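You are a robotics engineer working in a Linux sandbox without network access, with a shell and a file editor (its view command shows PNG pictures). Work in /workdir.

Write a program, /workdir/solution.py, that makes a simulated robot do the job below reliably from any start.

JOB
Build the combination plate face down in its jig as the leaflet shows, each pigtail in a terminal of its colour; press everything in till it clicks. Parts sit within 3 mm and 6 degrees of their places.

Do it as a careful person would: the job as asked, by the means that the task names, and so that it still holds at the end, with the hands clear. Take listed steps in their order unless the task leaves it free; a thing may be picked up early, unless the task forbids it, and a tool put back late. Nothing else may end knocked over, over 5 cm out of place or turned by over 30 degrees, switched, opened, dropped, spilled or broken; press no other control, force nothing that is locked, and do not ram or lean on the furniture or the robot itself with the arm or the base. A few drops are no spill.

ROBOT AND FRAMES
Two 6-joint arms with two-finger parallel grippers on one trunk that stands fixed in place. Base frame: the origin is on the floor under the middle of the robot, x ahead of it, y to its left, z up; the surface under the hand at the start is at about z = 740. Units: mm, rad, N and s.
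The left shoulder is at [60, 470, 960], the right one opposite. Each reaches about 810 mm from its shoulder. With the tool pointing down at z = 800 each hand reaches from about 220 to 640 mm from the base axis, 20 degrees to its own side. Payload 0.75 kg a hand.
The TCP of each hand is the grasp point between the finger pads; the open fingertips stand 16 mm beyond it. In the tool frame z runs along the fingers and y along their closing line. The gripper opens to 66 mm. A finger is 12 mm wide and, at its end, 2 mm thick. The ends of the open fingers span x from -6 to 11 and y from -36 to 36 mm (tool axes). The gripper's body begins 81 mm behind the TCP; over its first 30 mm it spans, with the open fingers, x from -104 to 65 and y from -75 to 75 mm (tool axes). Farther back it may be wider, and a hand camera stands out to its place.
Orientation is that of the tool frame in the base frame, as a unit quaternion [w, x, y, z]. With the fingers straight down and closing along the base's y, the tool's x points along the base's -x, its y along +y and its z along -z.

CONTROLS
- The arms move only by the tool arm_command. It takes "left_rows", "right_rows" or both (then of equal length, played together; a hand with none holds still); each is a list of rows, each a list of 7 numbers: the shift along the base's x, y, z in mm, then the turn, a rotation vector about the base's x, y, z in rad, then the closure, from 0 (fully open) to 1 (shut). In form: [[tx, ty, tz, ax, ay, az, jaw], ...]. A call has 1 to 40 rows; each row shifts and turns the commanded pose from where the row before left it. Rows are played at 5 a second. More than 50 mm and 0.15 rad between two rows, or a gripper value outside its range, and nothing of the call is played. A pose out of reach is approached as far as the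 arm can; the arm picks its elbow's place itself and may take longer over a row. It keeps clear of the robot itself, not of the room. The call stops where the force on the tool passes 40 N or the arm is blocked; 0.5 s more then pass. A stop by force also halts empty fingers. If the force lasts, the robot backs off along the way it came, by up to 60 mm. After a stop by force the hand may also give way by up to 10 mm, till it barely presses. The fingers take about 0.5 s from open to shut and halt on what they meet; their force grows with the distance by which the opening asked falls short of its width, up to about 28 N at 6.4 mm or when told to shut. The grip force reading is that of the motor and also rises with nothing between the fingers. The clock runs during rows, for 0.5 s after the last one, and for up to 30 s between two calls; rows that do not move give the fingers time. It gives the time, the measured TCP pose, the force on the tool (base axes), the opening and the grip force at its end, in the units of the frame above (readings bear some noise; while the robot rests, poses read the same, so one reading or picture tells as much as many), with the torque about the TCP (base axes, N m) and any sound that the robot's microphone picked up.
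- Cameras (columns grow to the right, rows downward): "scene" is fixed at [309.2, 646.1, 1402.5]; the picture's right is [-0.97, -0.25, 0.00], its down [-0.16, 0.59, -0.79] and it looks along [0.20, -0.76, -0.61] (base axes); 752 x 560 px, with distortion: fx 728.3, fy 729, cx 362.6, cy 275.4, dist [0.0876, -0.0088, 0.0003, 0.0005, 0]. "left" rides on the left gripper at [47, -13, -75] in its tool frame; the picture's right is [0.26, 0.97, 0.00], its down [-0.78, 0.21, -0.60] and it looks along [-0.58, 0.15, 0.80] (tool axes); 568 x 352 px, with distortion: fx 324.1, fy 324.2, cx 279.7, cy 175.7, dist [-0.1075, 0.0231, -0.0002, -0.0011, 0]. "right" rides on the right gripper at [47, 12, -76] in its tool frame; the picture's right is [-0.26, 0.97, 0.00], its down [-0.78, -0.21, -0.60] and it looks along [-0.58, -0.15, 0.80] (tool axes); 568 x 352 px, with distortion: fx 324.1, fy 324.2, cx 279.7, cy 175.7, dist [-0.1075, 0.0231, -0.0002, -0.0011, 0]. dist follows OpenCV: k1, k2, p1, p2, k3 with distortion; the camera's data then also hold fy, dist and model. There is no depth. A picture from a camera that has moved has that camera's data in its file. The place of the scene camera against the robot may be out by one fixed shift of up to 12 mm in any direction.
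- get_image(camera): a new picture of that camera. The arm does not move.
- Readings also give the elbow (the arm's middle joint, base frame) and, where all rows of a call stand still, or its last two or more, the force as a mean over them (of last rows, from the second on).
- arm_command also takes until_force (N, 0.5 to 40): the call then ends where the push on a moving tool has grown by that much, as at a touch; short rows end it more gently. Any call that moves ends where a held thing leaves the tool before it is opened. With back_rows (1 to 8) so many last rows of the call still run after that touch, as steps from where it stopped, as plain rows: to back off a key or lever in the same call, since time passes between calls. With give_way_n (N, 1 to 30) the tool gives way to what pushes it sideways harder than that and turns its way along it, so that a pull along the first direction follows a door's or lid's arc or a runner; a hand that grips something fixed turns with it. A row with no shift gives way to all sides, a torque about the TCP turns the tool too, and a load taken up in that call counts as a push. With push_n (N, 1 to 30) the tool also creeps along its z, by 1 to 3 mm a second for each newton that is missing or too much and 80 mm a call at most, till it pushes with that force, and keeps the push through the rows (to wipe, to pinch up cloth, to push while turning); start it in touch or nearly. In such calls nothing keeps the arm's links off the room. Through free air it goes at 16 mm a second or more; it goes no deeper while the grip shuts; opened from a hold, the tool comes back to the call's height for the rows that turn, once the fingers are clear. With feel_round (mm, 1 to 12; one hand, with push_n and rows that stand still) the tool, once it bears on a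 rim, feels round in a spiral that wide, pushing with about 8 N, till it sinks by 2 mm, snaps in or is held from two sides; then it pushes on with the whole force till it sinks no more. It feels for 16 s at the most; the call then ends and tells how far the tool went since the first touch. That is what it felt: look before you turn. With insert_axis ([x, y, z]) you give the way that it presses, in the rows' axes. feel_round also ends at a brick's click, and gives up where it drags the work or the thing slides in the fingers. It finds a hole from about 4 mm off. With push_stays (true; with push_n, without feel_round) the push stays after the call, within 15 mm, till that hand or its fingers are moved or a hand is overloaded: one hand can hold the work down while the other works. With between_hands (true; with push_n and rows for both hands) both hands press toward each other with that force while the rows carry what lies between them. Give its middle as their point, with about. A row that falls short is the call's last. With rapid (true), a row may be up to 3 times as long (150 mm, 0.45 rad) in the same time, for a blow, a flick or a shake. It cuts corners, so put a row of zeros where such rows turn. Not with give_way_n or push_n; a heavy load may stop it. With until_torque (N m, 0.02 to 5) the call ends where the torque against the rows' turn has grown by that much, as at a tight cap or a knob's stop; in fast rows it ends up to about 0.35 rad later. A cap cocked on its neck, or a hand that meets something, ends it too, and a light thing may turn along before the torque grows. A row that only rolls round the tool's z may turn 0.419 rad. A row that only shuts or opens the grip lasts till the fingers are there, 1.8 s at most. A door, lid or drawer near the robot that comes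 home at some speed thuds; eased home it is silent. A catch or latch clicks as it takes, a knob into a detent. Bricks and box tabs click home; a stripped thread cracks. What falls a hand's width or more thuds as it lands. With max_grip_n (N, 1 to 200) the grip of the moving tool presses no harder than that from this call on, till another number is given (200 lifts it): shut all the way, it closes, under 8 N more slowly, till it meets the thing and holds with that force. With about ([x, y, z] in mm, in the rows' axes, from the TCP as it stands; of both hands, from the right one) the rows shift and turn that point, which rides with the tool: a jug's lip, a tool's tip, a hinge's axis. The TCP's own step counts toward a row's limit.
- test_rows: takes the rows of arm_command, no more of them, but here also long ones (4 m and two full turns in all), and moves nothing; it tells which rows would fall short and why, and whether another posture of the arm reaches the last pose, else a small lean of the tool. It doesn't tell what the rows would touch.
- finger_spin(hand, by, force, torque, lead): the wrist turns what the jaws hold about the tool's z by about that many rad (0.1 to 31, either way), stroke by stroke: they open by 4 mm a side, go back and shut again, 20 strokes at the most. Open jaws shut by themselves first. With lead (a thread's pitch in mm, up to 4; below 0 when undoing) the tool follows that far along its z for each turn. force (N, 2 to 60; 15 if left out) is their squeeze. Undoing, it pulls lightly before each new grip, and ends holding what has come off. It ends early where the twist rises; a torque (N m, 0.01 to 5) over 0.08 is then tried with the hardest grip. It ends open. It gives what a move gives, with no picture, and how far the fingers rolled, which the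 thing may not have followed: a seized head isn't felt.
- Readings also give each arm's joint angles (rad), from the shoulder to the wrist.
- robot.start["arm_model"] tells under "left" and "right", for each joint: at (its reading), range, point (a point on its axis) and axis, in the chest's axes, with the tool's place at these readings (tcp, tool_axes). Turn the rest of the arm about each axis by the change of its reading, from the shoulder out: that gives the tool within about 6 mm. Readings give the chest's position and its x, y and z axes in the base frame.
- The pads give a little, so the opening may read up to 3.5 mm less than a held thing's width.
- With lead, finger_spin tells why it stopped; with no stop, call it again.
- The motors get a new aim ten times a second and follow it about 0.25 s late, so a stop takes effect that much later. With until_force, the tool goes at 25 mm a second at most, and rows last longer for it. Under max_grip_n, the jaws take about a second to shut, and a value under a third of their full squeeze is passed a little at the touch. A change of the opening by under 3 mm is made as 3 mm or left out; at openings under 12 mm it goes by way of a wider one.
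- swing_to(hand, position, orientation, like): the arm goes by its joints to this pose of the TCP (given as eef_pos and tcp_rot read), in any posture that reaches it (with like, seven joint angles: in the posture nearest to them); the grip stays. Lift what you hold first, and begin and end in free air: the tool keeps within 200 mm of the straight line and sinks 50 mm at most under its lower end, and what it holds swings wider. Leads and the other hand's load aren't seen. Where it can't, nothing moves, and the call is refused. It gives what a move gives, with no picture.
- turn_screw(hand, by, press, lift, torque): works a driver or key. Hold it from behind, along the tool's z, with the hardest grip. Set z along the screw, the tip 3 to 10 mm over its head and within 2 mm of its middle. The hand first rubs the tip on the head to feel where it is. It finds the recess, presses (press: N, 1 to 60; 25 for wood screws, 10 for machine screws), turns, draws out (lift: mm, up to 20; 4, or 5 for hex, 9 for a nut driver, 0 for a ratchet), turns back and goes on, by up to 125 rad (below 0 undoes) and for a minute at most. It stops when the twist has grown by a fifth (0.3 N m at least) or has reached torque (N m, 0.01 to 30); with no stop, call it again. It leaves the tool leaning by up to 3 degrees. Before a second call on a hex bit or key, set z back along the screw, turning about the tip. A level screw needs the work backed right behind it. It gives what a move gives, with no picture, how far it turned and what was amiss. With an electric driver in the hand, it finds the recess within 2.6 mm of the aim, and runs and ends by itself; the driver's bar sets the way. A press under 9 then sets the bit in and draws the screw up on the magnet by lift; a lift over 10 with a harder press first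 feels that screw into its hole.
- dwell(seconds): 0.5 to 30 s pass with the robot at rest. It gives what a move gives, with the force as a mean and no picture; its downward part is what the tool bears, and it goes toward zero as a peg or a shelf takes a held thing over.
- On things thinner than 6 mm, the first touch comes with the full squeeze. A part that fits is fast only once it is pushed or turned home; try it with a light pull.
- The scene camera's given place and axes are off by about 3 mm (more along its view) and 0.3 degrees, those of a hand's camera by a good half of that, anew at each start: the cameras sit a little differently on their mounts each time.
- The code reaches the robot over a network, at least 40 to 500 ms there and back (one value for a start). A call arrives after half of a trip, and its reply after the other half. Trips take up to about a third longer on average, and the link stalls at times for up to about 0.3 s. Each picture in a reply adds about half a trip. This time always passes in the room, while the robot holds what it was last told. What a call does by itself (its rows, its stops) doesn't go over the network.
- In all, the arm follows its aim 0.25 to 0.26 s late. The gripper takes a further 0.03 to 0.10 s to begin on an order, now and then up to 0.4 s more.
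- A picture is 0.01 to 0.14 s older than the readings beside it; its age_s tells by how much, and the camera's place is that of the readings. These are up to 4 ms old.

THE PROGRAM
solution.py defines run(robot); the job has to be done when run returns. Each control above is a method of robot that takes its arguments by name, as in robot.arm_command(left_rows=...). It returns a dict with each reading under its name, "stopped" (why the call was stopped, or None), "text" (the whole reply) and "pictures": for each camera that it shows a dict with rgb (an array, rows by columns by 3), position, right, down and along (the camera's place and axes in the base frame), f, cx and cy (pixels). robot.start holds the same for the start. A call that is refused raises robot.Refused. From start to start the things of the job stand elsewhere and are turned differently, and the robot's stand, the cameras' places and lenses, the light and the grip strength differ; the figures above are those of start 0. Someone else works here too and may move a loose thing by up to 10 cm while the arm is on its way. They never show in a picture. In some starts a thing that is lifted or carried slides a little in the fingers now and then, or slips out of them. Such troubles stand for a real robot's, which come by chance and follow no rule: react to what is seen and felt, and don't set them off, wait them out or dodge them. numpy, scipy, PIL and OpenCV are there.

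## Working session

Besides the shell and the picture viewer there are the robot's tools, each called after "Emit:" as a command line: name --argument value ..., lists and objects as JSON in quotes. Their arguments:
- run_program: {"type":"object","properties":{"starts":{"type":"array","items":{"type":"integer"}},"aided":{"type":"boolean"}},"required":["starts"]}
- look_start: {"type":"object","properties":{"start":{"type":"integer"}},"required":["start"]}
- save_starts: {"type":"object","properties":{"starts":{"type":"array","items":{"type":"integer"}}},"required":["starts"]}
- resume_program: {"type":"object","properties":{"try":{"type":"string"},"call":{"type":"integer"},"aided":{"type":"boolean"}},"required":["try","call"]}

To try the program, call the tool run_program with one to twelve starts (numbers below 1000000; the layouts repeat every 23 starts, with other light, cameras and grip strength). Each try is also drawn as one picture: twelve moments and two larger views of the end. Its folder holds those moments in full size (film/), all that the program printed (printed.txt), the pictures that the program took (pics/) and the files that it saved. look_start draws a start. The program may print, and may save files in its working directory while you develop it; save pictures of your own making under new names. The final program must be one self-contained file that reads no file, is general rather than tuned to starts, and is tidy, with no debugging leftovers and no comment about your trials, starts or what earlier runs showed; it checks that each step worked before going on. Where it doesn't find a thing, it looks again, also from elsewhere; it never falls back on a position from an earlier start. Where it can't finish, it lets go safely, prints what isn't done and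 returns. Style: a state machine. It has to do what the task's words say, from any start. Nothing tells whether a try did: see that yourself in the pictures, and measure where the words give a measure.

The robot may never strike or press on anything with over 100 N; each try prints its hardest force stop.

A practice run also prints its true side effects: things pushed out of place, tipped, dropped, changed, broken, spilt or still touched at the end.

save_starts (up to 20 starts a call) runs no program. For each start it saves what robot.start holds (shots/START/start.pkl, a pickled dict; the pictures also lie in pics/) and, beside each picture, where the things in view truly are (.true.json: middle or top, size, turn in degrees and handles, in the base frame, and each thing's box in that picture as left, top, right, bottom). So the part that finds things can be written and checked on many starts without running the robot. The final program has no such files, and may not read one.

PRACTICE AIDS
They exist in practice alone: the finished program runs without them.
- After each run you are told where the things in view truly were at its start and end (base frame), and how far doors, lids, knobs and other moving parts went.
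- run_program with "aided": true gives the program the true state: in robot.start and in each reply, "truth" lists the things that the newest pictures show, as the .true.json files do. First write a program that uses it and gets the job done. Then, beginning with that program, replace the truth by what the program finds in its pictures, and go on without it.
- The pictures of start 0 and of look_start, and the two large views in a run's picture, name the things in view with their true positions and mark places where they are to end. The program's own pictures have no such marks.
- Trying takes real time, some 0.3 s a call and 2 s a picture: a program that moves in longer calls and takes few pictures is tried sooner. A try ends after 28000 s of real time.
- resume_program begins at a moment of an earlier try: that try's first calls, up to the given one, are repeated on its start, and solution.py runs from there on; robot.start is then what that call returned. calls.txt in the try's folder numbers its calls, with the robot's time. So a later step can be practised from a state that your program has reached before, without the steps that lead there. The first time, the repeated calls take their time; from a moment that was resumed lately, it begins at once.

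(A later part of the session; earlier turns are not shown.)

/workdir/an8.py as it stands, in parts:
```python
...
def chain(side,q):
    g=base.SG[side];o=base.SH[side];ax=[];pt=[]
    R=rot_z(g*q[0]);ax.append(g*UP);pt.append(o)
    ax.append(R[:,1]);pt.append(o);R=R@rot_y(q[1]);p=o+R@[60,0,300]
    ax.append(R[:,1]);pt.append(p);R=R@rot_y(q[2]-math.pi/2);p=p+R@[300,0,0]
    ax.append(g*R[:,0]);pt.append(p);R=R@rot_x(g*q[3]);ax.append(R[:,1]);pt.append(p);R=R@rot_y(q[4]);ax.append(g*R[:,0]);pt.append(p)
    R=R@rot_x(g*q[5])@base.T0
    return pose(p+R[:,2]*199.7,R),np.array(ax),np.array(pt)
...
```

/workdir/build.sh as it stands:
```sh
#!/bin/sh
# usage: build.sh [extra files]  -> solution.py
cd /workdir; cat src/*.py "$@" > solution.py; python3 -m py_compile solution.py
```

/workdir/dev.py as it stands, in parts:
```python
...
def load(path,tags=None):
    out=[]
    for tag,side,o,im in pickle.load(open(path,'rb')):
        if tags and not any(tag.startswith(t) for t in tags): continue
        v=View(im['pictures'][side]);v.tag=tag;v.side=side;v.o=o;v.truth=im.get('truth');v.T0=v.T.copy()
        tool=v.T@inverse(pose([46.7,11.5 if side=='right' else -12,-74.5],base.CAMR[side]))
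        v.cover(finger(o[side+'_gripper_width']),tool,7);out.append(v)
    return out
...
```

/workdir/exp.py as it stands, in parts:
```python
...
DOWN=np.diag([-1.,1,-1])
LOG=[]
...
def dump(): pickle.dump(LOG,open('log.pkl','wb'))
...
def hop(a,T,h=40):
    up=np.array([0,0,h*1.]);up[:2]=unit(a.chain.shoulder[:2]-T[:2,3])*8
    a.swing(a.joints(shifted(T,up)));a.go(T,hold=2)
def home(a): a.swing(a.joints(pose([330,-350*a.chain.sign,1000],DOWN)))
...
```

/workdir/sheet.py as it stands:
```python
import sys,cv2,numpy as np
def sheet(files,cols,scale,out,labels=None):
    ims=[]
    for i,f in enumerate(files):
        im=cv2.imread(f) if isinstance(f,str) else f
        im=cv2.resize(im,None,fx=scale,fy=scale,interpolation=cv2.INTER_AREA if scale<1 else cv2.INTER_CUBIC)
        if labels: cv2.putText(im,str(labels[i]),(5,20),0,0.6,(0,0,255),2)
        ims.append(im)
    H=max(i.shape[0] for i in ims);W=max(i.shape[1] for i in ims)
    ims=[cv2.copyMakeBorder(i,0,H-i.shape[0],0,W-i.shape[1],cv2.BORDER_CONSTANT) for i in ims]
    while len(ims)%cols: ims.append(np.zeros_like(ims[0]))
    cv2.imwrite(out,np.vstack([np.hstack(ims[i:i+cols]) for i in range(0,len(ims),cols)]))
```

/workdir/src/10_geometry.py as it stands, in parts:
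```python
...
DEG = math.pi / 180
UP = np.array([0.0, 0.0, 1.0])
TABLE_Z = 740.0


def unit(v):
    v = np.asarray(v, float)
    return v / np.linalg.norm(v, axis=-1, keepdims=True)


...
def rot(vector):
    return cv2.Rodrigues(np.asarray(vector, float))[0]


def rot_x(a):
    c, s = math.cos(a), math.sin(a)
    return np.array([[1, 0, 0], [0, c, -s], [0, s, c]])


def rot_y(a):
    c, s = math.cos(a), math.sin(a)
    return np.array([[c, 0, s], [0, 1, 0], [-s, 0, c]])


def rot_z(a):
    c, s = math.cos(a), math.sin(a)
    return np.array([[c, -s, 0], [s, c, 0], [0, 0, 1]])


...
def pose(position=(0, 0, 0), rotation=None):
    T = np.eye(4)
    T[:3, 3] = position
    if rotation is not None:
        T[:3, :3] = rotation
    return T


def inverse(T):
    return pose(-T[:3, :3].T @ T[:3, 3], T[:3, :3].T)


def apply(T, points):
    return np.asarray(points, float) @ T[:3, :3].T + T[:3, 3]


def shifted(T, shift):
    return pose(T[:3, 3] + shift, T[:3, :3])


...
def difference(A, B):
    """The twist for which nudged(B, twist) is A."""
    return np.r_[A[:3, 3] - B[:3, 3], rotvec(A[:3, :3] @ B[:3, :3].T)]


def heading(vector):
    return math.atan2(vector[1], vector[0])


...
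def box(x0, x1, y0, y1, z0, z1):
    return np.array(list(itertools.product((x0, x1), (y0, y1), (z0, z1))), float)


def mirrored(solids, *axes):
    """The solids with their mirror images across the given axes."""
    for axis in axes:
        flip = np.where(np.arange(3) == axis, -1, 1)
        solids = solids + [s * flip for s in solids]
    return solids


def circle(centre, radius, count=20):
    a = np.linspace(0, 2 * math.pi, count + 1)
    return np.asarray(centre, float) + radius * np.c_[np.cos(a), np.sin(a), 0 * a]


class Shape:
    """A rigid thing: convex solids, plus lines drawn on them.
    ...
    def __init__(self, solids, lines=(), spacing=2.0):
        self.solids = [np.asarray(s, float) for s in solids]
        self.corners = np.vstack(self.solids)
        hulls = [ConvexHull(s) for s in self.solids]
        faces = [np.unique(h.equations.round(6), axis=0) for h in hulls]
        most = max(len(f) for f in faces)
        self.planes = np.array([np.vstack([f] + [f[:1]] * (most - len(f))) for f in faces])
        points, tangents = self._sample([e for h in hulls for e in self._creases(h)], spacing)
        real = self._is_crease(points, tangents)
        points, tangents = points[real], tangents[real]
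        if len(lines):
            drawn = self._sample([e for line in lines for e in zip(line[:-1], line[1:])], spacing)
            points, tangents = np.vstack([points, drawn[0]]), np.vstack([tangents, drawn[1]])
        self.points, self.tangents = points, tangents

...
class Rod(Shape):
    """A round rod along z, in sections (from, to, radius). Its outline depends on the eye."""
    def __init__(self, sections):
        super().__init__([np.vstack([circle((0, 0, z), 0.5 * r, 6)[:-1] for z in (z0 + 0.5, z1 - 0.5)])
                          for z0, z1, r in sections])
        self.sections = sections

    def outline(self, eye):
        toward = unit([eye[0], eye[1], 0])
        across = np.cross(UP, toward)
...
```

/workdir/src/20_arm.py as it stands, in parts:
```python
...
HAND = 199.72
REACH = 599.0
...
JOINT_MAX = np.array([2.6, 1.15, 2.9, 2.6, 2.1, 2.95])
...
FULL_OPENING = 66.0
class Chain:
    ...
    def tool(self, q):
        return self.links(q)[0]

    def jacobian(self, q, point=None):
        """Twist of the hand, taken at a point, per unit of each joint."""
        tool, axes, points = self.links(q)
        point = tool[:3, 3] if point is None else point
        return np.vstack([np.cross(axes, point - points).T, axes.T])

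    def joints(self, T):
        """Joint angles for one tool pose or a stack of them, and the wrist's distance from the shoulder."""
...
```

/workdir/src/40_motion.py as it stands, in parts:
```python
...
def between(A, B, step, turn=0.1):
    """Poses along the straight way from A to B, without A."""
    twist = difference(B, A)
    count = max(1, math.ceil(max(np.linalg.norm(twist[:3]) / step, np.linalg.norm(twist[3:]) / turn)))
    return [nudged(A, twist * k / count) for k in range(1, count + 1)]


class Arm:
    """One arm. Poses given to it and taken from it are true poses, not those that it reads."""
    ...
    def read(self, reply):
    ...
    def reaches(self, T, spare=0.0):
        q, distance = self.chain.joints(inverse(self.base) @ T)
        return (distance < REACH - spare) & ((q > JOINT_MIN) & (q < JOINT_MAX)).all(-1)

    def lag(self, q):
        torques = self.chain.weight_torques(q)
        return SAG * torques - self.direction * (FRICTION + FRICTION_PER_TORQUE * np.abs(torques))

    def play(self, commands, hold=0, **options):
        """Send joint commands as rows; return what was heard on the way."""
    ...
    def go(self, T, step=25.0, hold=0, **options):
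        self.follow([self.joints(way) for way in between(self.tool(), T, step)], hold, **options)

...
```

```bash
cd /workdir; cat >> src/20_arm.py <<'E'


def surface(solids, spacing):
    """Points spread over the faces of convex solids."""
    points = []
    for solid in solids:
        for a, b, c in solid[ConvexHull(solid).simplices]:
            n = math.ceil(2 * max(np.linalg.norm([b - a, c - a, c - b], axis=1)) / spacing)
            points += [a + (b - a) * i / n + (c - a) * j / n for i in range(n + 1) for j in range(n + 1 - i)]
    points = np.array(points)
    kept = np.unique(np.round(points / spacing), axis=0, return_index=True)[1]
    return np.unique(np.vstack([points[kept]] + list(solids)), axis=0)


def finger_slice(near, far):
    """The room that one finger takes between two distances from its tip."""
    return np.vstack([box(min(-4.5, -2.3 - 0.215 * d), max(10.5, 7.3 + 0.228 * d), 0, 2 + 0.38 * d, 16 - d, 16 - d)
                      for d in (near, far)])


TIP = np.array([3.0, 0.0, 16.0])
TIP_HALF_WIDTH = 7.5
HAND_BODY = [box(-104, 65, -75, 75, -150, -81), box(30, 75, -45, 45, -110, -62), box(-35, 35, -35, 35, -235, -150)]
HAND_SOLIDS = Shape(HAND_BODY + [box(-22, 32, -62, 62, -81, -30), box(-13, 18, -52, 52, -30, 16)])
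FINGERTIP_POINTS = surface([finger_slice(0, 14), finger_slice(14, 35)], 3.5)
FINGER_POINTS = surface([finger_slice(35, 95), box(15, 31, 0, 27, -63, -44)], 7)
BODY_POINTS = surface(HAND_BODY, 18)


def hand_points(opening):
    """Points on the fingertips, the fingers and the body of a hand with this opening."""
    return [np.vstack(mirrored([points + [0, opening / 2, 0]], 1)) for points in (FINGERTIP_POINTS, FINGER_POINTS)
            ] + [BODY_POINTS]
E
cat > src/35_shapes.py <<'E'


# ---------------------------------------------------------------------------
# The things of the job, each in its own frame, and the ways to hold them.
# ---------------------------------------------------------------------------

JIG_TOP = TABLE_Z + 16
BLOCK_TOP = TABLE_Z + 22
HOLE_DEPTH = 12.0
BLOCK_HOLES = np.array([(x, y, 0.0) for x in (18, -18) for y in (48, 16, -16, -48)])
WIRE_LENGTH, WIRE_RADIUS, BARE_END = 76.0, 1.75, 11.0
PLATE_FLOOR = 2.0
MODULE_HEIGHT = 34.0
SLOT_PITCH = 23.7


def jig_shape():
    """Origin: the middle of the board's top; y along its length."""
    section = [(0, 0), (10, 0), (10, 9.7), (2.3, 9.7), (0, 4.5)]
    side = np.array([(40.1 + u, y, z) for u, z in section for y in (30, 54)])
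    end = np.array([(x, 59.75 + u, z) for u, z in section for x in (-22, 22)])
    return Shape([box(-62, 62, -85, 85, -16, 0)] + mirrored([side], 0, 1) + mirrored([end], 1),
                 mirrored([circle((52, 77, 2.4), 3.5, 12)], 0, 1))


def plate_shape():
    """Origin: the middle of its face; y along its length."""
    sides = [box(23.3, 39.5, -59, 59, 0, PLATE_FLOOR), box(37.3, 39.5, -59, 59, 0, 8.7)]
    ends = [box(-39.5, 39.5, 36.1, 59, 0, PLATE_FLOOR), box(-39.5, 39.5, 56.8, 59, 0, 8.7)]
    return Shape(mirrored(sides, 0) + mirrored(ends, 1))


def frame_shape():
    """Origin: the middle of its flat side; y along its length."""
    def collar(inner, outer):
        return [(inner, 0), (outer, 0), (outer, 15.8), (inner + 1.3, 15.8), (inner, 12.8)]

    sides = [box(22.7, 36.5, -56, 56, 0, 2.5), box(35.3, 36.5, -56, 56, 0, 5.2),
             np.array([(x, y, z) for x, z in collar(22.7, 26.5) for y in (-38.5, 38.5)])]
    ends = [box(-36.5, 36.5, 35.1, 56, 0, 2.5), box(-36.5, 36.5, 54.8, 56, 0, 5.2), box(-23, 23, 11.5, 12.3, 0, 14),
            np.array([(x, y, z) for y, z in collar(35.1, 38.5) for x in (-23, 23)])]
    return Shape(mirrored(sides, 0) + mirrored(ends, 1), mirrored([circle((22, 48.9, 2.5), 3.3, 10)], 0, 1))


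def module_shape():
    """Origin: the middle of its face; x along its length, z toward the terminals."""
    body = np.array([(s * x, y, z) for x, z in ((21.1, 0), (22.6, 1.5), (22.6, 18))
                     for s in (-1, 1) for y in (-10.6, 10.6)])
    return Shape([body, box(-25.5, 25.5, -10.6, 10.6, 17.8, 20.3), box(-20.1, 20.1, -10.3, 10.3, 20, MODULE_HEIGHT)],
                 spacing=1.5)


JIG = jig_shape()
BLOCK = Shape([box(-36, 36, -64, 64, -22, 0)], [circle(hole, 3.2, 8) for hole in BLOCK_HOLES])
X_AXIS, Y_AXIS, _ = np.eye(3)


class Grip:
    """A pose of the tool on a part, in the part's frame."""

    def __init__(self, T, width, opening, fits, cost):
        self.T, self.width, self.opening, self.fits, self.cost = T, width, opening, fits, cost


def grips(centre, closing, up, width, leans, depth, side=99.0, spare=7.0, fits=-1, cost=0.0):
    """Grips that close on centre, leaning from up about the closing line, each both ways round.

    The fingertips go as far past the centre as depth (against up) and side allow.
    Those that lean by no more than fits degrees serve to fit the part.
    """
    found = []
    for lean in leans:
        sine, cosine = abs(math.sin(lean * DEG)), abs(math.cos(lean * DEG))
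        past = min((depth - TIP_HALF_WIDTH * sine) / max(cosine, 1e-3),
                   (side - TIP_HALF_WIDTH * cosine) / max(sine, 1e-3), 8.0)
        along = -rot(closing * lean * DEG) @ up
        for y in (closing, -closing):
            R = np.c_[np.cross(y, along), y, along]
            T = pose(centre + along * past - R @ TIP, R)
            found.append(Grip(T, width, min(width + 2 * spare, FULL_OPENING), abs(lean) <= fits, cost))
    return found


class Kind:
    """A kind of part: its shape, its grips, and the ways it rests on a table (poses with the table at z = 0)."""

    def __init__(self, shape, holds, rests):
        self.shape, self.grips = shape, holds
        self.centre = (shape.corners.min(0) + shape.corners.max(0)) / 2
        self.radius = np.linalg.norm(shape.corners - self.centre, axis=1).max()
        self.points = surface(shape.solids, 5)
        turned = [pose(rotation=R) @ pose(-self.centre) for R in rests]
        self.rests = [shifted(T, -apply(T, shape.corners)[:, 2].min() * UP) for T in turned]


def plate_kind():
    leans, holds = range(-40, 41, 5), []
    for s in (-1, 1):
        holds += grips([s * 38.4, 0, 6], X_AXIS, UP, 2.2, leans, 3.4, fits=40)
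        holds += grips([0, s * 57.9, 6], Y_AXIS, UP, 2.2, leans, 3.4, cost=1.0)
    return Kind(plate_shape(), holds, [np.eye(3)])


def frame_kind():
    leans = range(-40, 41, 5)
    holds = grips([0, 0, 12], X_AXIS, UP, 53, leans, 6.2, fits=40)
    for s in (-1, 1):
        holds += grips([0, s * 36.8, 12], Y_AXIS, UP, 3.4, leans, 6.2, cost=1.0)
    return Kind(frame_shape(), holds, [np.eye(3)])


def module_kind():
    leans = list(range(-90, -50, 10)) + list(range(-50, 51, 5)) + list(range(60, 91, 10))
    holds = grips([0, 0, 28.6], X_AXIS, UP, 40, leans, 7.6, 8.5, fits=35)
    holds += grips([0, 0, 8], X_AXIS, -UP, 45, range(-90, 91, 15), 8.5, 8.5, cost=0.3)
    for s in (-1, 1):
        holds += grips([0, 0, 17], UP, s * Y_AXIS, MODULE_HEIGHT, range(-50, 51, 10), 8.5, spare=9, cost=0.3)
        holds += grips([0, 0, 17], Y_AXIS, s * UP, 21, range(-90, 91, 15), 12, spare=9, cost=0.3)
    return Kind(module_shape(), holds, [np.eye(3), rot_x(90 * DEG), rot_x(-90 * DEG)])


def wire_kind():
    """Origin: the end that goes into the terminal; z along it."""
    shape = Rod([(0, BARE_END, 1.05), (BARE_END, WIRE_LENGTH - BARE_END, WIRE_RADIUS),
                 (WIRE_LENGTH - BARE_END, WIRE_LENGTH, 1.05)])
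    holds = []
    for height, cost in ((42, 0.0), (50, 0.15), (58, 0.4)):
        holds += grips([0, 0, height], Y_AXIS, UP, 3.5, range(0, 51, 5), 12, spare=5.5, fits=50, cost=cost)
    return Kind(shape, holds, [])


PLATE, FRAME, MODULE, WIRE = plate_kind(), frame_kind(), module_kind(), wire_kind()
E
cat > src/50_plan.py <<'E'


# ---------------------------------------------------------------------------
# What stands on the table, and ways round it.
# ---------------------------------------------------------------------------

MAP_ORIGIN = np.array([100, -700])
MAP_SIZE = (860, 1400)
TRAVEL_GAP = 30.0
LIFT = 25.0
REGRIP_COST = 4.0


class Terrain:
    """A map of how high things stand, in cells of one millimetre."""

    WIDENING = (1, 4, 10)
    HEADROOM = (0.0, 3.0, 8.0)

    def __init__(self, ground, things):
        self.height = ground.copy()
        for shape, T in things:
            self._add(shape, T)
        self.widened = [cv2.dilate(self.height, cv2.getStructuringElement(cv2.MORPH_ELLIPSE, (2 * r + 1,) * 2))
                        for r in self.WIDENING]

    def _add(self, shape, T):
        for solid in shape.bulk:
            corners = apply(T, solid)
            low = np.clip(np.floor(corners[:, :2].min(0) - MAP_ORIGIN), 0, MAP_SIZE).astype(int)
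            high = np.clip(np.ceil(corners[:, :2].max(0) - MAP_ORIGIN) + 1, 0, MAP_SIZE).astype(int)
            cells = np.moveaxis(np.mgrid[low[0]:high[0], low[1]:high[1]], 0, -1) + MAP_ORIGIN
            planes = ConvexHull(corners).equations
            slope = np.where(np.abs(planes[:, 2]) < 1e-6, 1e-6, planes[:, 2])
            level = -(cells @ planes[:, :2].T + planes[:, 3]) / slope
            top, bottom = level[..., slope > 0].min(-1), level[..., slope < 0].max(-1)
            patch = self.height[low[0]:high[0], low[1]:high[1]]
            np.maximum(patch, np.where(top >= bottom, top, 0), out=patch)

    def gap(self, points, grade):
        """How far above the map the points lie; a higher grade keeps a wider margin."""
        cells = np.clip(np.rint(points[..., :2] - MAP_ORIGIN), 0, np.subtract(MAP_SIZE, 1)).astype(np.int32)
        return points[..., 2] - self.widened[grade][cells[..., 0], cells[..., 1]] - self.HEADROOM[grade]

    def hand_gap(self, tools, opening, load=None, least_grade=0):
        """The least gap under a hand, and what it carries, for each of a stack of tool poses."""
        groups = list(enumerate(hand_points(opening))) + ([] if load is None else [(0, load)])
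        turns, places = np.swapaxes(tools[..., :3, :3], -1, -2), tools[..., None, :3, 3]
        return np.min([self.gap(points @ turns + places, max(grade, least_grade)).min(-1)
                       for grade, points in groups], 0)


def within_reach(arm, T):
    """The pose, drawn toward the shoulder if it lies too far from it."""
    wrist = apply(T, [0, 0, -HAND]) - arm.chain.shoulder
    longest = math.sqrt(max((REACH + 1) ** 2 - wrist[2] ** 2, 1.0))
    return shifted(T, np.r_[wrist[:2], 0] * min(longest / np.linalg.norm(wrist[:2]) - 1, 0))


def route(arm, goal, terrain, opening, load=None):
    """Joint angles that lead from where the arm is to the goal, well above what stands between."""
    first, last = arm.q, arm.joints(goal)
    count = 2 + int(np.abs((last - first) / [0.04, 0.05, 0.08, 0.1, 0.1, 0.12]).max())
    tools = np.array([arm.tool(q) for q in np.linspace(first, last, count)])
    lifts = np.maximum(TRAVEL_GAP - terrain.hand_gap(tools, opening, load, 2), 0)
    lifts = ndimage.uniform_filter1d(ndimage.maximum_filter1d(lifts, 5, mode='nearest'), 3, mode='nearest')
    raised = [shifted(T, lift * UP) for T, lift in zip(tools, lifts)]
    ways = between(tools[0], raised[0], 15) + raised[1:] + between(raised[-1], goal, 20)
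    return [arm.joints(within_reach(arm, T)) for T in ways]


def posture_cost(arm, tools):
    """How awkward each of a stack of tool poses is; infinite where the arm can't take it and lift from it."""
    q, distance = arm.chain.joints(inverse(arm.base) @ tools)
    lifted = tools.copy()
    lifted[..., 2, 3] += LIFT
    lean = np.arccos(np.clip(-tools[..., 2, 2], -1, 1))
    cost = (2 * lean ** 2 + (np.maximum(distance - 570, 0) / 35) ** 2 + 0.2 * q[..., 3] ** 2
            + 0.6 * (q[..., 5] / JOINT_MAX[5]) ** 4 + 3 * np.maximum(0.6 - q[..., 4], 0))
    return np.where(arm.reaches(tools) & arm.reaches(lifted) & (lean < 60 * DEG), cost, np.inf)


def grip_costs(arms, kind, places, terrain):
    """Cost of each grip on a part at each of these places, as [place, arm, grip]."""
    tools = np.array(places)[:, None] @ np.array([grip.T for grip in kind.grips])
    costs = np.stack([posture_cost(arm, tools) for arm in arms], 1)
    sizes = np.array([(grip.width, grip.opening) for grip in kind.grips])
    for size in np.unique(sizes, axis=0):
        where = np.nonzero(np.isfinite(costs).any(1) & (sizes == size).all(1))
        for first in range(0, len(where[0]), 500):
            place, grip = (index[first:first + 500] for index in where)
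            gap = np.minimum(*(terrain.hand_gap(tools[place, grip], opening) for opening in size))
            costs[place[gap < 0], :, grip[gap < 0]] = np.inf
    return costs


class Move:
    """One carry: which arm takes the part by which grip, from what pose to what pose."""

    def __init__(self, arm, grip, source, target, final, cost):
        self.arm, self.grip, self.source, self.target, self.final, self.cost = arm, grip, source, target, final, cost


def plan_move(arms, kind, sources, goals, stops, terrain, may_fit=True):
    """The first carry on the cheapest way from one of the sources to one of the goals, or None.

    Sources are pairs of a pose and an extra cost. Stops are poses where the part may be set down for a new grip.
    """
    own = np.array([grip.cost for grip in kind.grips])
    at_source = grip_costs(arms, kind, [T for T, _ in sources], terrain) + own
    at_source += np.array([extra for _, extra in sources])[:, None, None]
    at_goal = grip_costs(arms, kind, goals, terrain) + np.where([grip.fits for grip in kind.grips], 0, np.inf)
    targets, onward = list(goals), at_goal + (0 if may_fit else np.inf)
    if len(stops) and (at_source.min(0) + onward.min(0)).min() > REGRIP_COST:
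        at_stop = grip_costs(arms, kind, stops, terrain)
        ahead = at_goal.min(0)
        for _ in range(3):
            rest = (at_stop + own + ahead).min((1, 2), keepdims=True) + REGRIP_COST
            ahead = np.minimum(ahead, (at_stop + rest).min(0))
        targets, onward = targets + list(stops), np.concatenate([onward, at_stop + rest])
    total = at_source.min(0) + onward.min(0)
    arm, grip = np.unravel_index(np.argmin(total), total.shape)
    if not np.isfinite(total[arm, grip]):
        return None
    target = np.argmin(onward[:, arm, grip])
    return Move(arms[arm], kind.grips[grip], sources[np.argmin(at_source[:, arm, grip])][0], targets[target],
                target < len(goals), total[arm, grip])


def viewpoints(arm, target, distance):
    """A stack of tool poses from which the arm's camera has the target in the middle of its picture."""
    toward = heading(target - arm.chain.shoulder)
    leans = [(0, 0)] + [(turn, lean) for lean in (15, 30, 45) for turn in range(-135, 181, 45)]
    turns = np.array([rot_z(toward + turn * DEG) @ rot_y(-lean * DEG) @ rot_z(-turn * DEG) @ DOWN @ rot_z(roll * DEG)
                      for turn, lean in leans for roll in range(-150, 151, 25)])
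    tools = np.tile(np.eye(4), (len(turns), 1, 1))
    tools[:, :3, :3] = turns
    tools[:, :3, 3] = target - turns @ apply(arm.mount, unit([0, -0.12, 1]) * distance)
    return tools
E
python3 - <<'E'
p='/workdir/src/10_geometry.py';s=open(p).read()
s=s.replace('''        self.solids = [np.asarray(s, float) for s in solids]
''','''        self.solids = self.bulk = [np.asarray(s, float) for s in solids]
''')
s=s.replace('''        self.sections = sections
''','''        self.sections = sections
        self.bulk = [np.vstack([circle((0, 0, z), r, 8)[:-1] for z in (z0, z1)]) for z0, z1, r in sections]
        self.corners = np.vstack(self.bulk)
''')
s=s.replace("TABLE_Z = 740.0\n","DOWN = np.diag([-1.0, 1.0, -1.0])\nTABLE_Z = 740.0\n")
open(p,'w').write(s)
p='/workdir/src/35_shapes.py';s=open(p).read()
s=s.replace("surface(shape.solids, 5)","surface(shape.bulk, 5)")
open(p,'w').write(s)
E
time python3 -c "
from dev import *
print([len(p) for p in hand_points(10)],[(len(k.grips),len(k.points),len(k.shape.points)) for k in (PLATE,FRAME,MODULE,WIRE)])"
```

```text
[412, 502, 443] [(136, 643, 1160), (102, 676, 1714), (180, 307, 418), (66, 61, 252)]
real	0m1.786s
user	0m1.672s
sys	0m0.154s
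```

```bash
cd /workdir; cat > e4.py <<'E'
def solve(a,goal,point,soft):
    T=a.tool();p=apply(T,point);e=np.r_[apply(goal,point)-p,difference(goal,T)[3:]]
    J=a.chain.jacobian(a.q+a.offsets,p);W=1/np.array([.15,.15,1.,.01,.01,.01])
    return np.linalg.solve((J.T*W**2)@J+np.diag(1/np.square(soft)),(J.T*W**2)@e)
def err(a,goal,point): return apply(a.tool(),point)-apply(goal,point)
def inc(a,dq,n=2,hold=1):
    old=a.lag(a.q);a.direction=np.where(np.abs(dq)>0.0007,np.sign(dq),a.direction);c=a.command-(a.lag(a.q)-old)
    a.play([c+dq*k/n for k in range(1,n+1)],hold)
def run(robot):
    a=Arm(robot,'right');home(Arm(robot,'left'));rng=np.random.default_rng(0);P=np.array([30,0,55.])
    hop(a,pose([490,-30,900],lean(0.8,25*DEG,0)))
    for mode in 'ABCD':
        E=[];trim=np.zeros((3,6))
        for k in range(9):
            T=pose([490,-30,880]+rng.uniform(-15,15,3),lean(0.8,27*DEG,0))
            a.go(shifted(T,[-30,-40,40]));a.go(shifted(T,[0,0,12]));a.go(T,step=3,hold=1);e=[err(a,T,P)]
            for i in range(4):
                if np.linalg.norm(e[-1][:2])>0.4:
                    if mode=='A': inc(a,solve(a,T,P,[.004,.002,.002,.01,.01,.01]))
                    if mode=='B': inc(a,0.6*solve(a,T,P,[.004,.002,.002,.01,.01,.01]))
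                    if mode=='C':
                        dq=solve(a,T,P,[.004,.002,.002,.01,.01,.01]);m=np.abs(dq)>0.0007;a.direction=np.where(m,np.sign(dq),a.direction)
                        c=np.where(m,a.q+dq-a.lag(a.q),a.command);a.play([c],1)
                    if mode=='D':
                        dq=solve(a,T,P,[.001,.0005,.0005,.01,.01,.01]);a.play([a.command+dq*1.3],1)
                e.append(err(a,T,P))
            G=shifted(T,[0,0,-4]);inc(a,a.joints(shifted(a.tool(),[0,0,-4]))-a.q,3);e.append(err(a,G,P));E.append(e)
        E=np.array(E);r=np.linalg.norm(E[...,:2],axis=-1)
        print(mode,'rms',np.sqrt((r**2).mean(0)),'max',r.max(0),'z',E[...,2].mean(0),E[:,-1,2].std().round(1))
E
./build.sh exp.py e4.py
```

```text
(no output)
```

Emit:
run_program --starts '[5]' --aided true

```text
start 5: the program ran to its end; ended at 334 s after 262 calls; force stops 0; side effects: none; picture: runs/011_start5/film.png
truly, at the start (base frame, mm): white face plate middle [342.0, 27.0, 744.0], turned 35.0 degrees; black module frame middle [589.0, 249.0, 755.0], turned -94.0 degrees; white socket module middle [649.0, -211.0, 751.0], turned -51.0 degrees; cream switch module middle [382.0, -145.0, 751.0], turned -99.0 degrees; grey bell push module middle [650.0, -64.0, 751.0], turned -47.0 degrees; blue pigtail middle [598.0, -168.0, 788.0], turned -90.0 degrees; green pigtail middle [599.0, -200.0, 788.0], turned -90.0 degrees; red pigtail middle [561.0, -167.0, 788.0], turned -90.0 degrees; black pigtail middle [598.0, -232.0, 788.0], turned -90.0 degrees; brown pigtail middle [561.0, -199.0, 788.0], turned -90.0 degrees; yellow pigtail middle [597.0, -264.0, 788.0], turned -90.0 degrees; white pigtail middle [562.0, -232.0, 788.0], turned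 -90.0 degrees; third blue terminal lever middle [493.0, -364.0, 776.0], turned to 60.0 degrees (shut 0.0, open 60.0); second blue terminal lever middle [501.0, -382.0, 776.0], turned to 60.0 degrees (shut 0.0, open 60.0); third orange terminal lever middle [510.0, -356.0, 776.0], turned to 60.0 degrees (shut 0.0, open 60.0); second orange terminal lever middle [519.0, -374.0, 776.0], turned to 60.0 degrees (shut 0.0, open 60.0)
truly, at the end (base frame, mm): white face plate middle [342.0, 27.0, 744.0], turned 35.0 degrees; black module frame middle [589.0, 249.0, 755.0], turned -94.0 degrees; white socket module middle [649.0, -211.0, 751.0], turned -51.0 degrees; cream switch module middle [382.0, -145.0, 751.0], turned -99.0 degrees; grey bell push module middle [650.0, -64.0, 751.0], turned -47.0 degrees; blue pigtail middle [598.0, -168.0, 788.0], turned -90.0 degrees; green pigtail middle [599.0, -200.0, 788.0], turned -90.0 degrees; red pigtail middle [561.0, -167.0, 788.0], turned -90.0 degrees; black pigtail middle [598.0, -232.0, 788.0], turned -90.0 degrees; yellow pigtail middle [597.0, -264.0, 788.0], turned -90.0 degrees; combination plate leaflet middle [844.0, -14.0, 873.0], turned -93.0 degrees
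truly, parts that move: third blue terminal lever turns from 0 (shut) to 60 (open) degrees: 60 at the start, 60 to 60 on the way, 60 at the end; second blue terminal lever turns from 0 (shut) to 60 (open) degrees: 60 at the start, 60 to 60 on the way, 60 at the end; third orange terminal lever turns from 0 (shut) to 60 (open) degrees: 60 at the start, 60 to 60 on the way, 60 at the end; second orange terminal lever turns from 0 (shut) to 60 (open) degrees: 60 at the start, 60 to 60 on the way, 60 at the end
A rms [1.39 2.6  2.59 1.95 2.22 2.04] max [1.89 4.47 5.12 3.17 3.94 3.45] z [ 1.62 -1.4   0.08 -0.69  1.94  1.82] 2.2
B rms [1.11 1.15 0.64 1.52 1.14 1.58] max [1.73 2.14 1.31 2.72 2.24 3.08] z [ 2.74  0.85  0.06 -0.27 -0.22  1.37] 1.5
C rms [1.49 1.36 0.9  0.98 0.87 0.8 ] max [2.76 2.78 1.56 1.8  1.56 1.39] z [4.51 3.6  3.33 2.98 3.   4.64] 1.8
D rms [1.72 1.22 0.72 1.31 1.52 1.82] max [3.63 2.62 1.32 3.35 2.95 3.56] z [5.52 4.14 4.17 3.12 2.46 4.23] 1.4
```

```bash
cd /workdir; cat > e5.py <<'E'
def rec(tag,a,**kw): LOG.append(dict(tag=tag,side=a.side,q=a.q.copy(),cmd=a.command.copy(),true=a.tool(),f=a.force,t=a.reply['time'],**kw))
def run(robot):
    a=Arm(robot,'right');home(Arm(robot,'left'))
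    T=pose([490,-30,880],lean(0.8,27*DEG,0));hop(a,T)
    for j,s,n in ((5,0.001,30),(4,0.0015,30),(0,0.0006,30)):
        for k in range(n): a.play([a.command+np.eye(6)[j]*s]);rec('j%d'%(j+1),a)
    dump()
E
./build.sh exp.py e5.py
```

```text
(no output)
```

Emit:
run_program --starts '[5]'

```text
start 5: the program ran to its end; ended at 75 s after 93 calls; force stops 0; side effects: none; picture: runs/012_start5/film.png
truly, at the start (base frame, mm): white face plate middle [342.0, 27.0, 744.0], turned 35.0 degrees; black module frame middle [589.0, 249.0, 755.0], turned -94.0 degrees; white socket module middle [649.0, -211.0, 751.0], turned -51.0 degrees; cream switch module middle [382.0, -145.0, 751.0], turned -99.0 degrees; grey bell push module middle [650.0, -64.0, 751.0], turned -47.0 degrees; blue pigtail middle [598.0, -168.0, 788.0], turned -90.0 degrees; green pigtail middle [599.0, -200.0, 788.0], turned -90.0 degrees; red pigtail middle [561.0, -167.0, 788.0], turned -90.0 degrees; black pigtail middle [598.0, -232.0, 788.0], turned -90.0 degrees; brown pigtail middle [561.0, -199.0, 788.0], turned -90.0 degrees; yellow pigtail middle [597.0, -264.0, 788.0], turned -90.0 degrees; white pigtail middle [562.0, -232.0, 788.0], turned -90.0 degrees; third blue terminal lever middle [493.0, -364.0, 776.0], turned to 60.0 degrees (shut 0.0, open 60.0); second blue terminal lever middle [501.0, -382.0, 776.0], turned to 60.0 degrees (shut 0.0, open 60.0); third orange terminal lever middle [510.0, -356.0, 776.0], turned to 60.0 degrees (shut 0.0, open 60.0); second orange terminal lever middle [519.0, -374.0, 776.0], turned to 60.0 degrees (shut 0.0, open 60.0)
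truly, at the end (base frame, mm): white face plate middle [342.0, 27.0, 744.0], turned 35.0 degrees; black module frame middle [589.0, 249.0, 755.0], turned -94.0 degrees; white socket module middle [649.0, -211.0, 751.0], turned -51.0 degrees; cream switch module middle [382.0, -145.0, 751.0], turned -99.0 degrees; grey bell push module middle [650.0, -64.0, 751.0], turned -47.0 degrees; blue pigtail middle [598.0, -168.0, 788.0], turned -90.0 degrees; green pigtail middle [599.0, -200.0, 788.0], turned -90.0 degrees; red pigtail middle [561.0, -167.0, 788.0], turned -90.0 degrees; black pigtail middle [598.0, -232.0, 788.0], turned -90.0 degrees; combination plate leaflet middle [844.0, -14.0, 873.0], turned -93.0 degrees
truly, parts that move: third blue terminal lever turns from 0 (shut) to 60 (open) degrees: 60 at the start, 60 to 60 on the way, 60 at the end; second blue terminal lever turns from 0 (shut) to 60 (open) degrees: 60 at the start, 60 to 60 on the way, 60 at the end; third orange terminal lever turns from 0 (shut) to 60 (open) degrees: 60 at the start, 60 to 60 on the way, 60 at the end; second orange terminal lever turns from 0 (shut) to 60 (open) degrees: 60 at the start, 60 to 60 on the way, 60 at the end
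```

```bash
cd /workdir; cat > a.py <<'E'
from dev import *
L=pickle.load(open(sorted(glob.glob('runs/*/log.pkl'))[-1],'rb'))
for tag in ('j6','j5','j1'):
    D=[d for d in L if d['tag']==tag];Q=np.array([d['q']-D[0]['cmd'] for d in D])*1000
    print(tag)
    for j in range(6): print('  ',' '.join('%3d'%round(v) for v in Q[:,j]))
    print('  f',' '.join('%3d'%round(d['f'][0]) for d in D)[1:])
E
python3 a.py
```

```text
j6
    -3  -4  -4  -4  -3  -2  -2  -2  -2  -2  -2  -2  -2  -2  -2  -2  -2  -2  -2  -2  -2  -2  -2  -2  -2  -2  -2  -2  -2  -2
    12  12  12  12  12  11  11  11  11  11  11  11  11  11  11  11  11  11  11  11  11  12  11  11  11  11  11  11  11  11
    -6   1   1   6   6   6   6   6   6   6   6   6   6   6   6   6   6   6   6   9   9  11  11  11  11  11  11  11  11  11
     3   3   3   4   4   1   1   1   1   2   2   2   2   2   2   2   3   3   3   3   3   3   3   3   3   3   3   3   3   3
     5   3   3   0   0   7   7   7   7   7   7   3   2   2   2   2   2   2   2  -5  -5  -6   0   1   1   1   2   2   2   2
    -8  -8  -8  -8  -8   7   7   7   7   6   6   7   7   7   7   7   6   6   6  14  15  16  16  16  16  16  26  26  26  26
  f  2   2   2   0   3  -6  -5  -6  -7  -5  -4  -1   0   1   2   2   0   0   0   2   2  -1  -7  -7  -6  -5  -2  -2  -2  -2
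j5
    -2  -2  -2  -2  -2  -2  -1  -1  -1  -1  -1  -1  -1  -1  -1  -1  -1  -1  -1  -1  -1  -1  -1  -1  -1  -1  -1  -1  -1  -1
    11  11  11  11  11  11  12  12  12  12  12  11  11  11  11  11  11  12  12  12  12  12  12  11  11  12  12  12  12  12
    11  11  11  11  11  11  11  11  11  11  11  11  11  11  11  11  11   9   9   9   9   9   9   9   9   9   9   9   9   9
     3   3   0   0   0  -1  -1  -1  -1  -1  -1   4   4   4   4   4   4   4   4   4   4   4   4   4   4   4   4   4   4   4
     0   0  -1  -1  -1  -1   9   9   9   9   9  18  18  18  18  18  18  30  30  30  30  30  30  37  39  39  39  39  39  39
    -3  -2   0   0   0   1   2   2   2   2   2  -7  -7  -7  -7  -7  -7  -7  -7  -7  -7  -7  -7  -6  -6  -6  -6  -6  -6  -6
  f -2   1  -1  -1  -2  -1  -7  -5  -2   2   2  -5  -2  -3  -2   1   1  -6  -6   1   1   2   2  -6   1   1   1   3   2   2
j1
    -2  -2  -2  -2  -2  -2  -1  -1   1   2   3   3   5   7   7   7   8   8  11  11  10  12  14  16  16  16  16  18  19  19
    12  12  12  12  12  12  12  12  12  12  12  12  11  12  12  12  12  12  11  11  11  11  12  12  12  12  12  12  12  12
     9   9   9   9   9   9  10  10  10   9   9   9  11  10  10  10  11  11  11  11  11  11  11  10  10  10  10  10  10  10
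     4   4   4   4   4   4   4   4   4   4   4   4   4   3   3   3   3   3   1   1   1   0  -1  -2  -2  -2  -2  -3  -3  -3
    -4  -4  -4  -4  -4  -4  -4  -4  -4  -4  -4  -4  -4  -5  -5  -5  -5  -5  -4  -4  -4  -4  -5  -4  -4  -4  -4  -4  -2  -2
    -6  -6  -6  -6  -6  -6  -4  -4  -1   1  -2  -1  -1  -1  -1  -1   1   1   3   3   4   5   7   8   8   9   9  12   8   8
  f  2   3   4   2   2   3  -1   2  -1   0  -1   3   1   2   1  -3  -1  -2  -2  -2   2  -3  -3  -2  -2   1   1  -2  -2  -4
```

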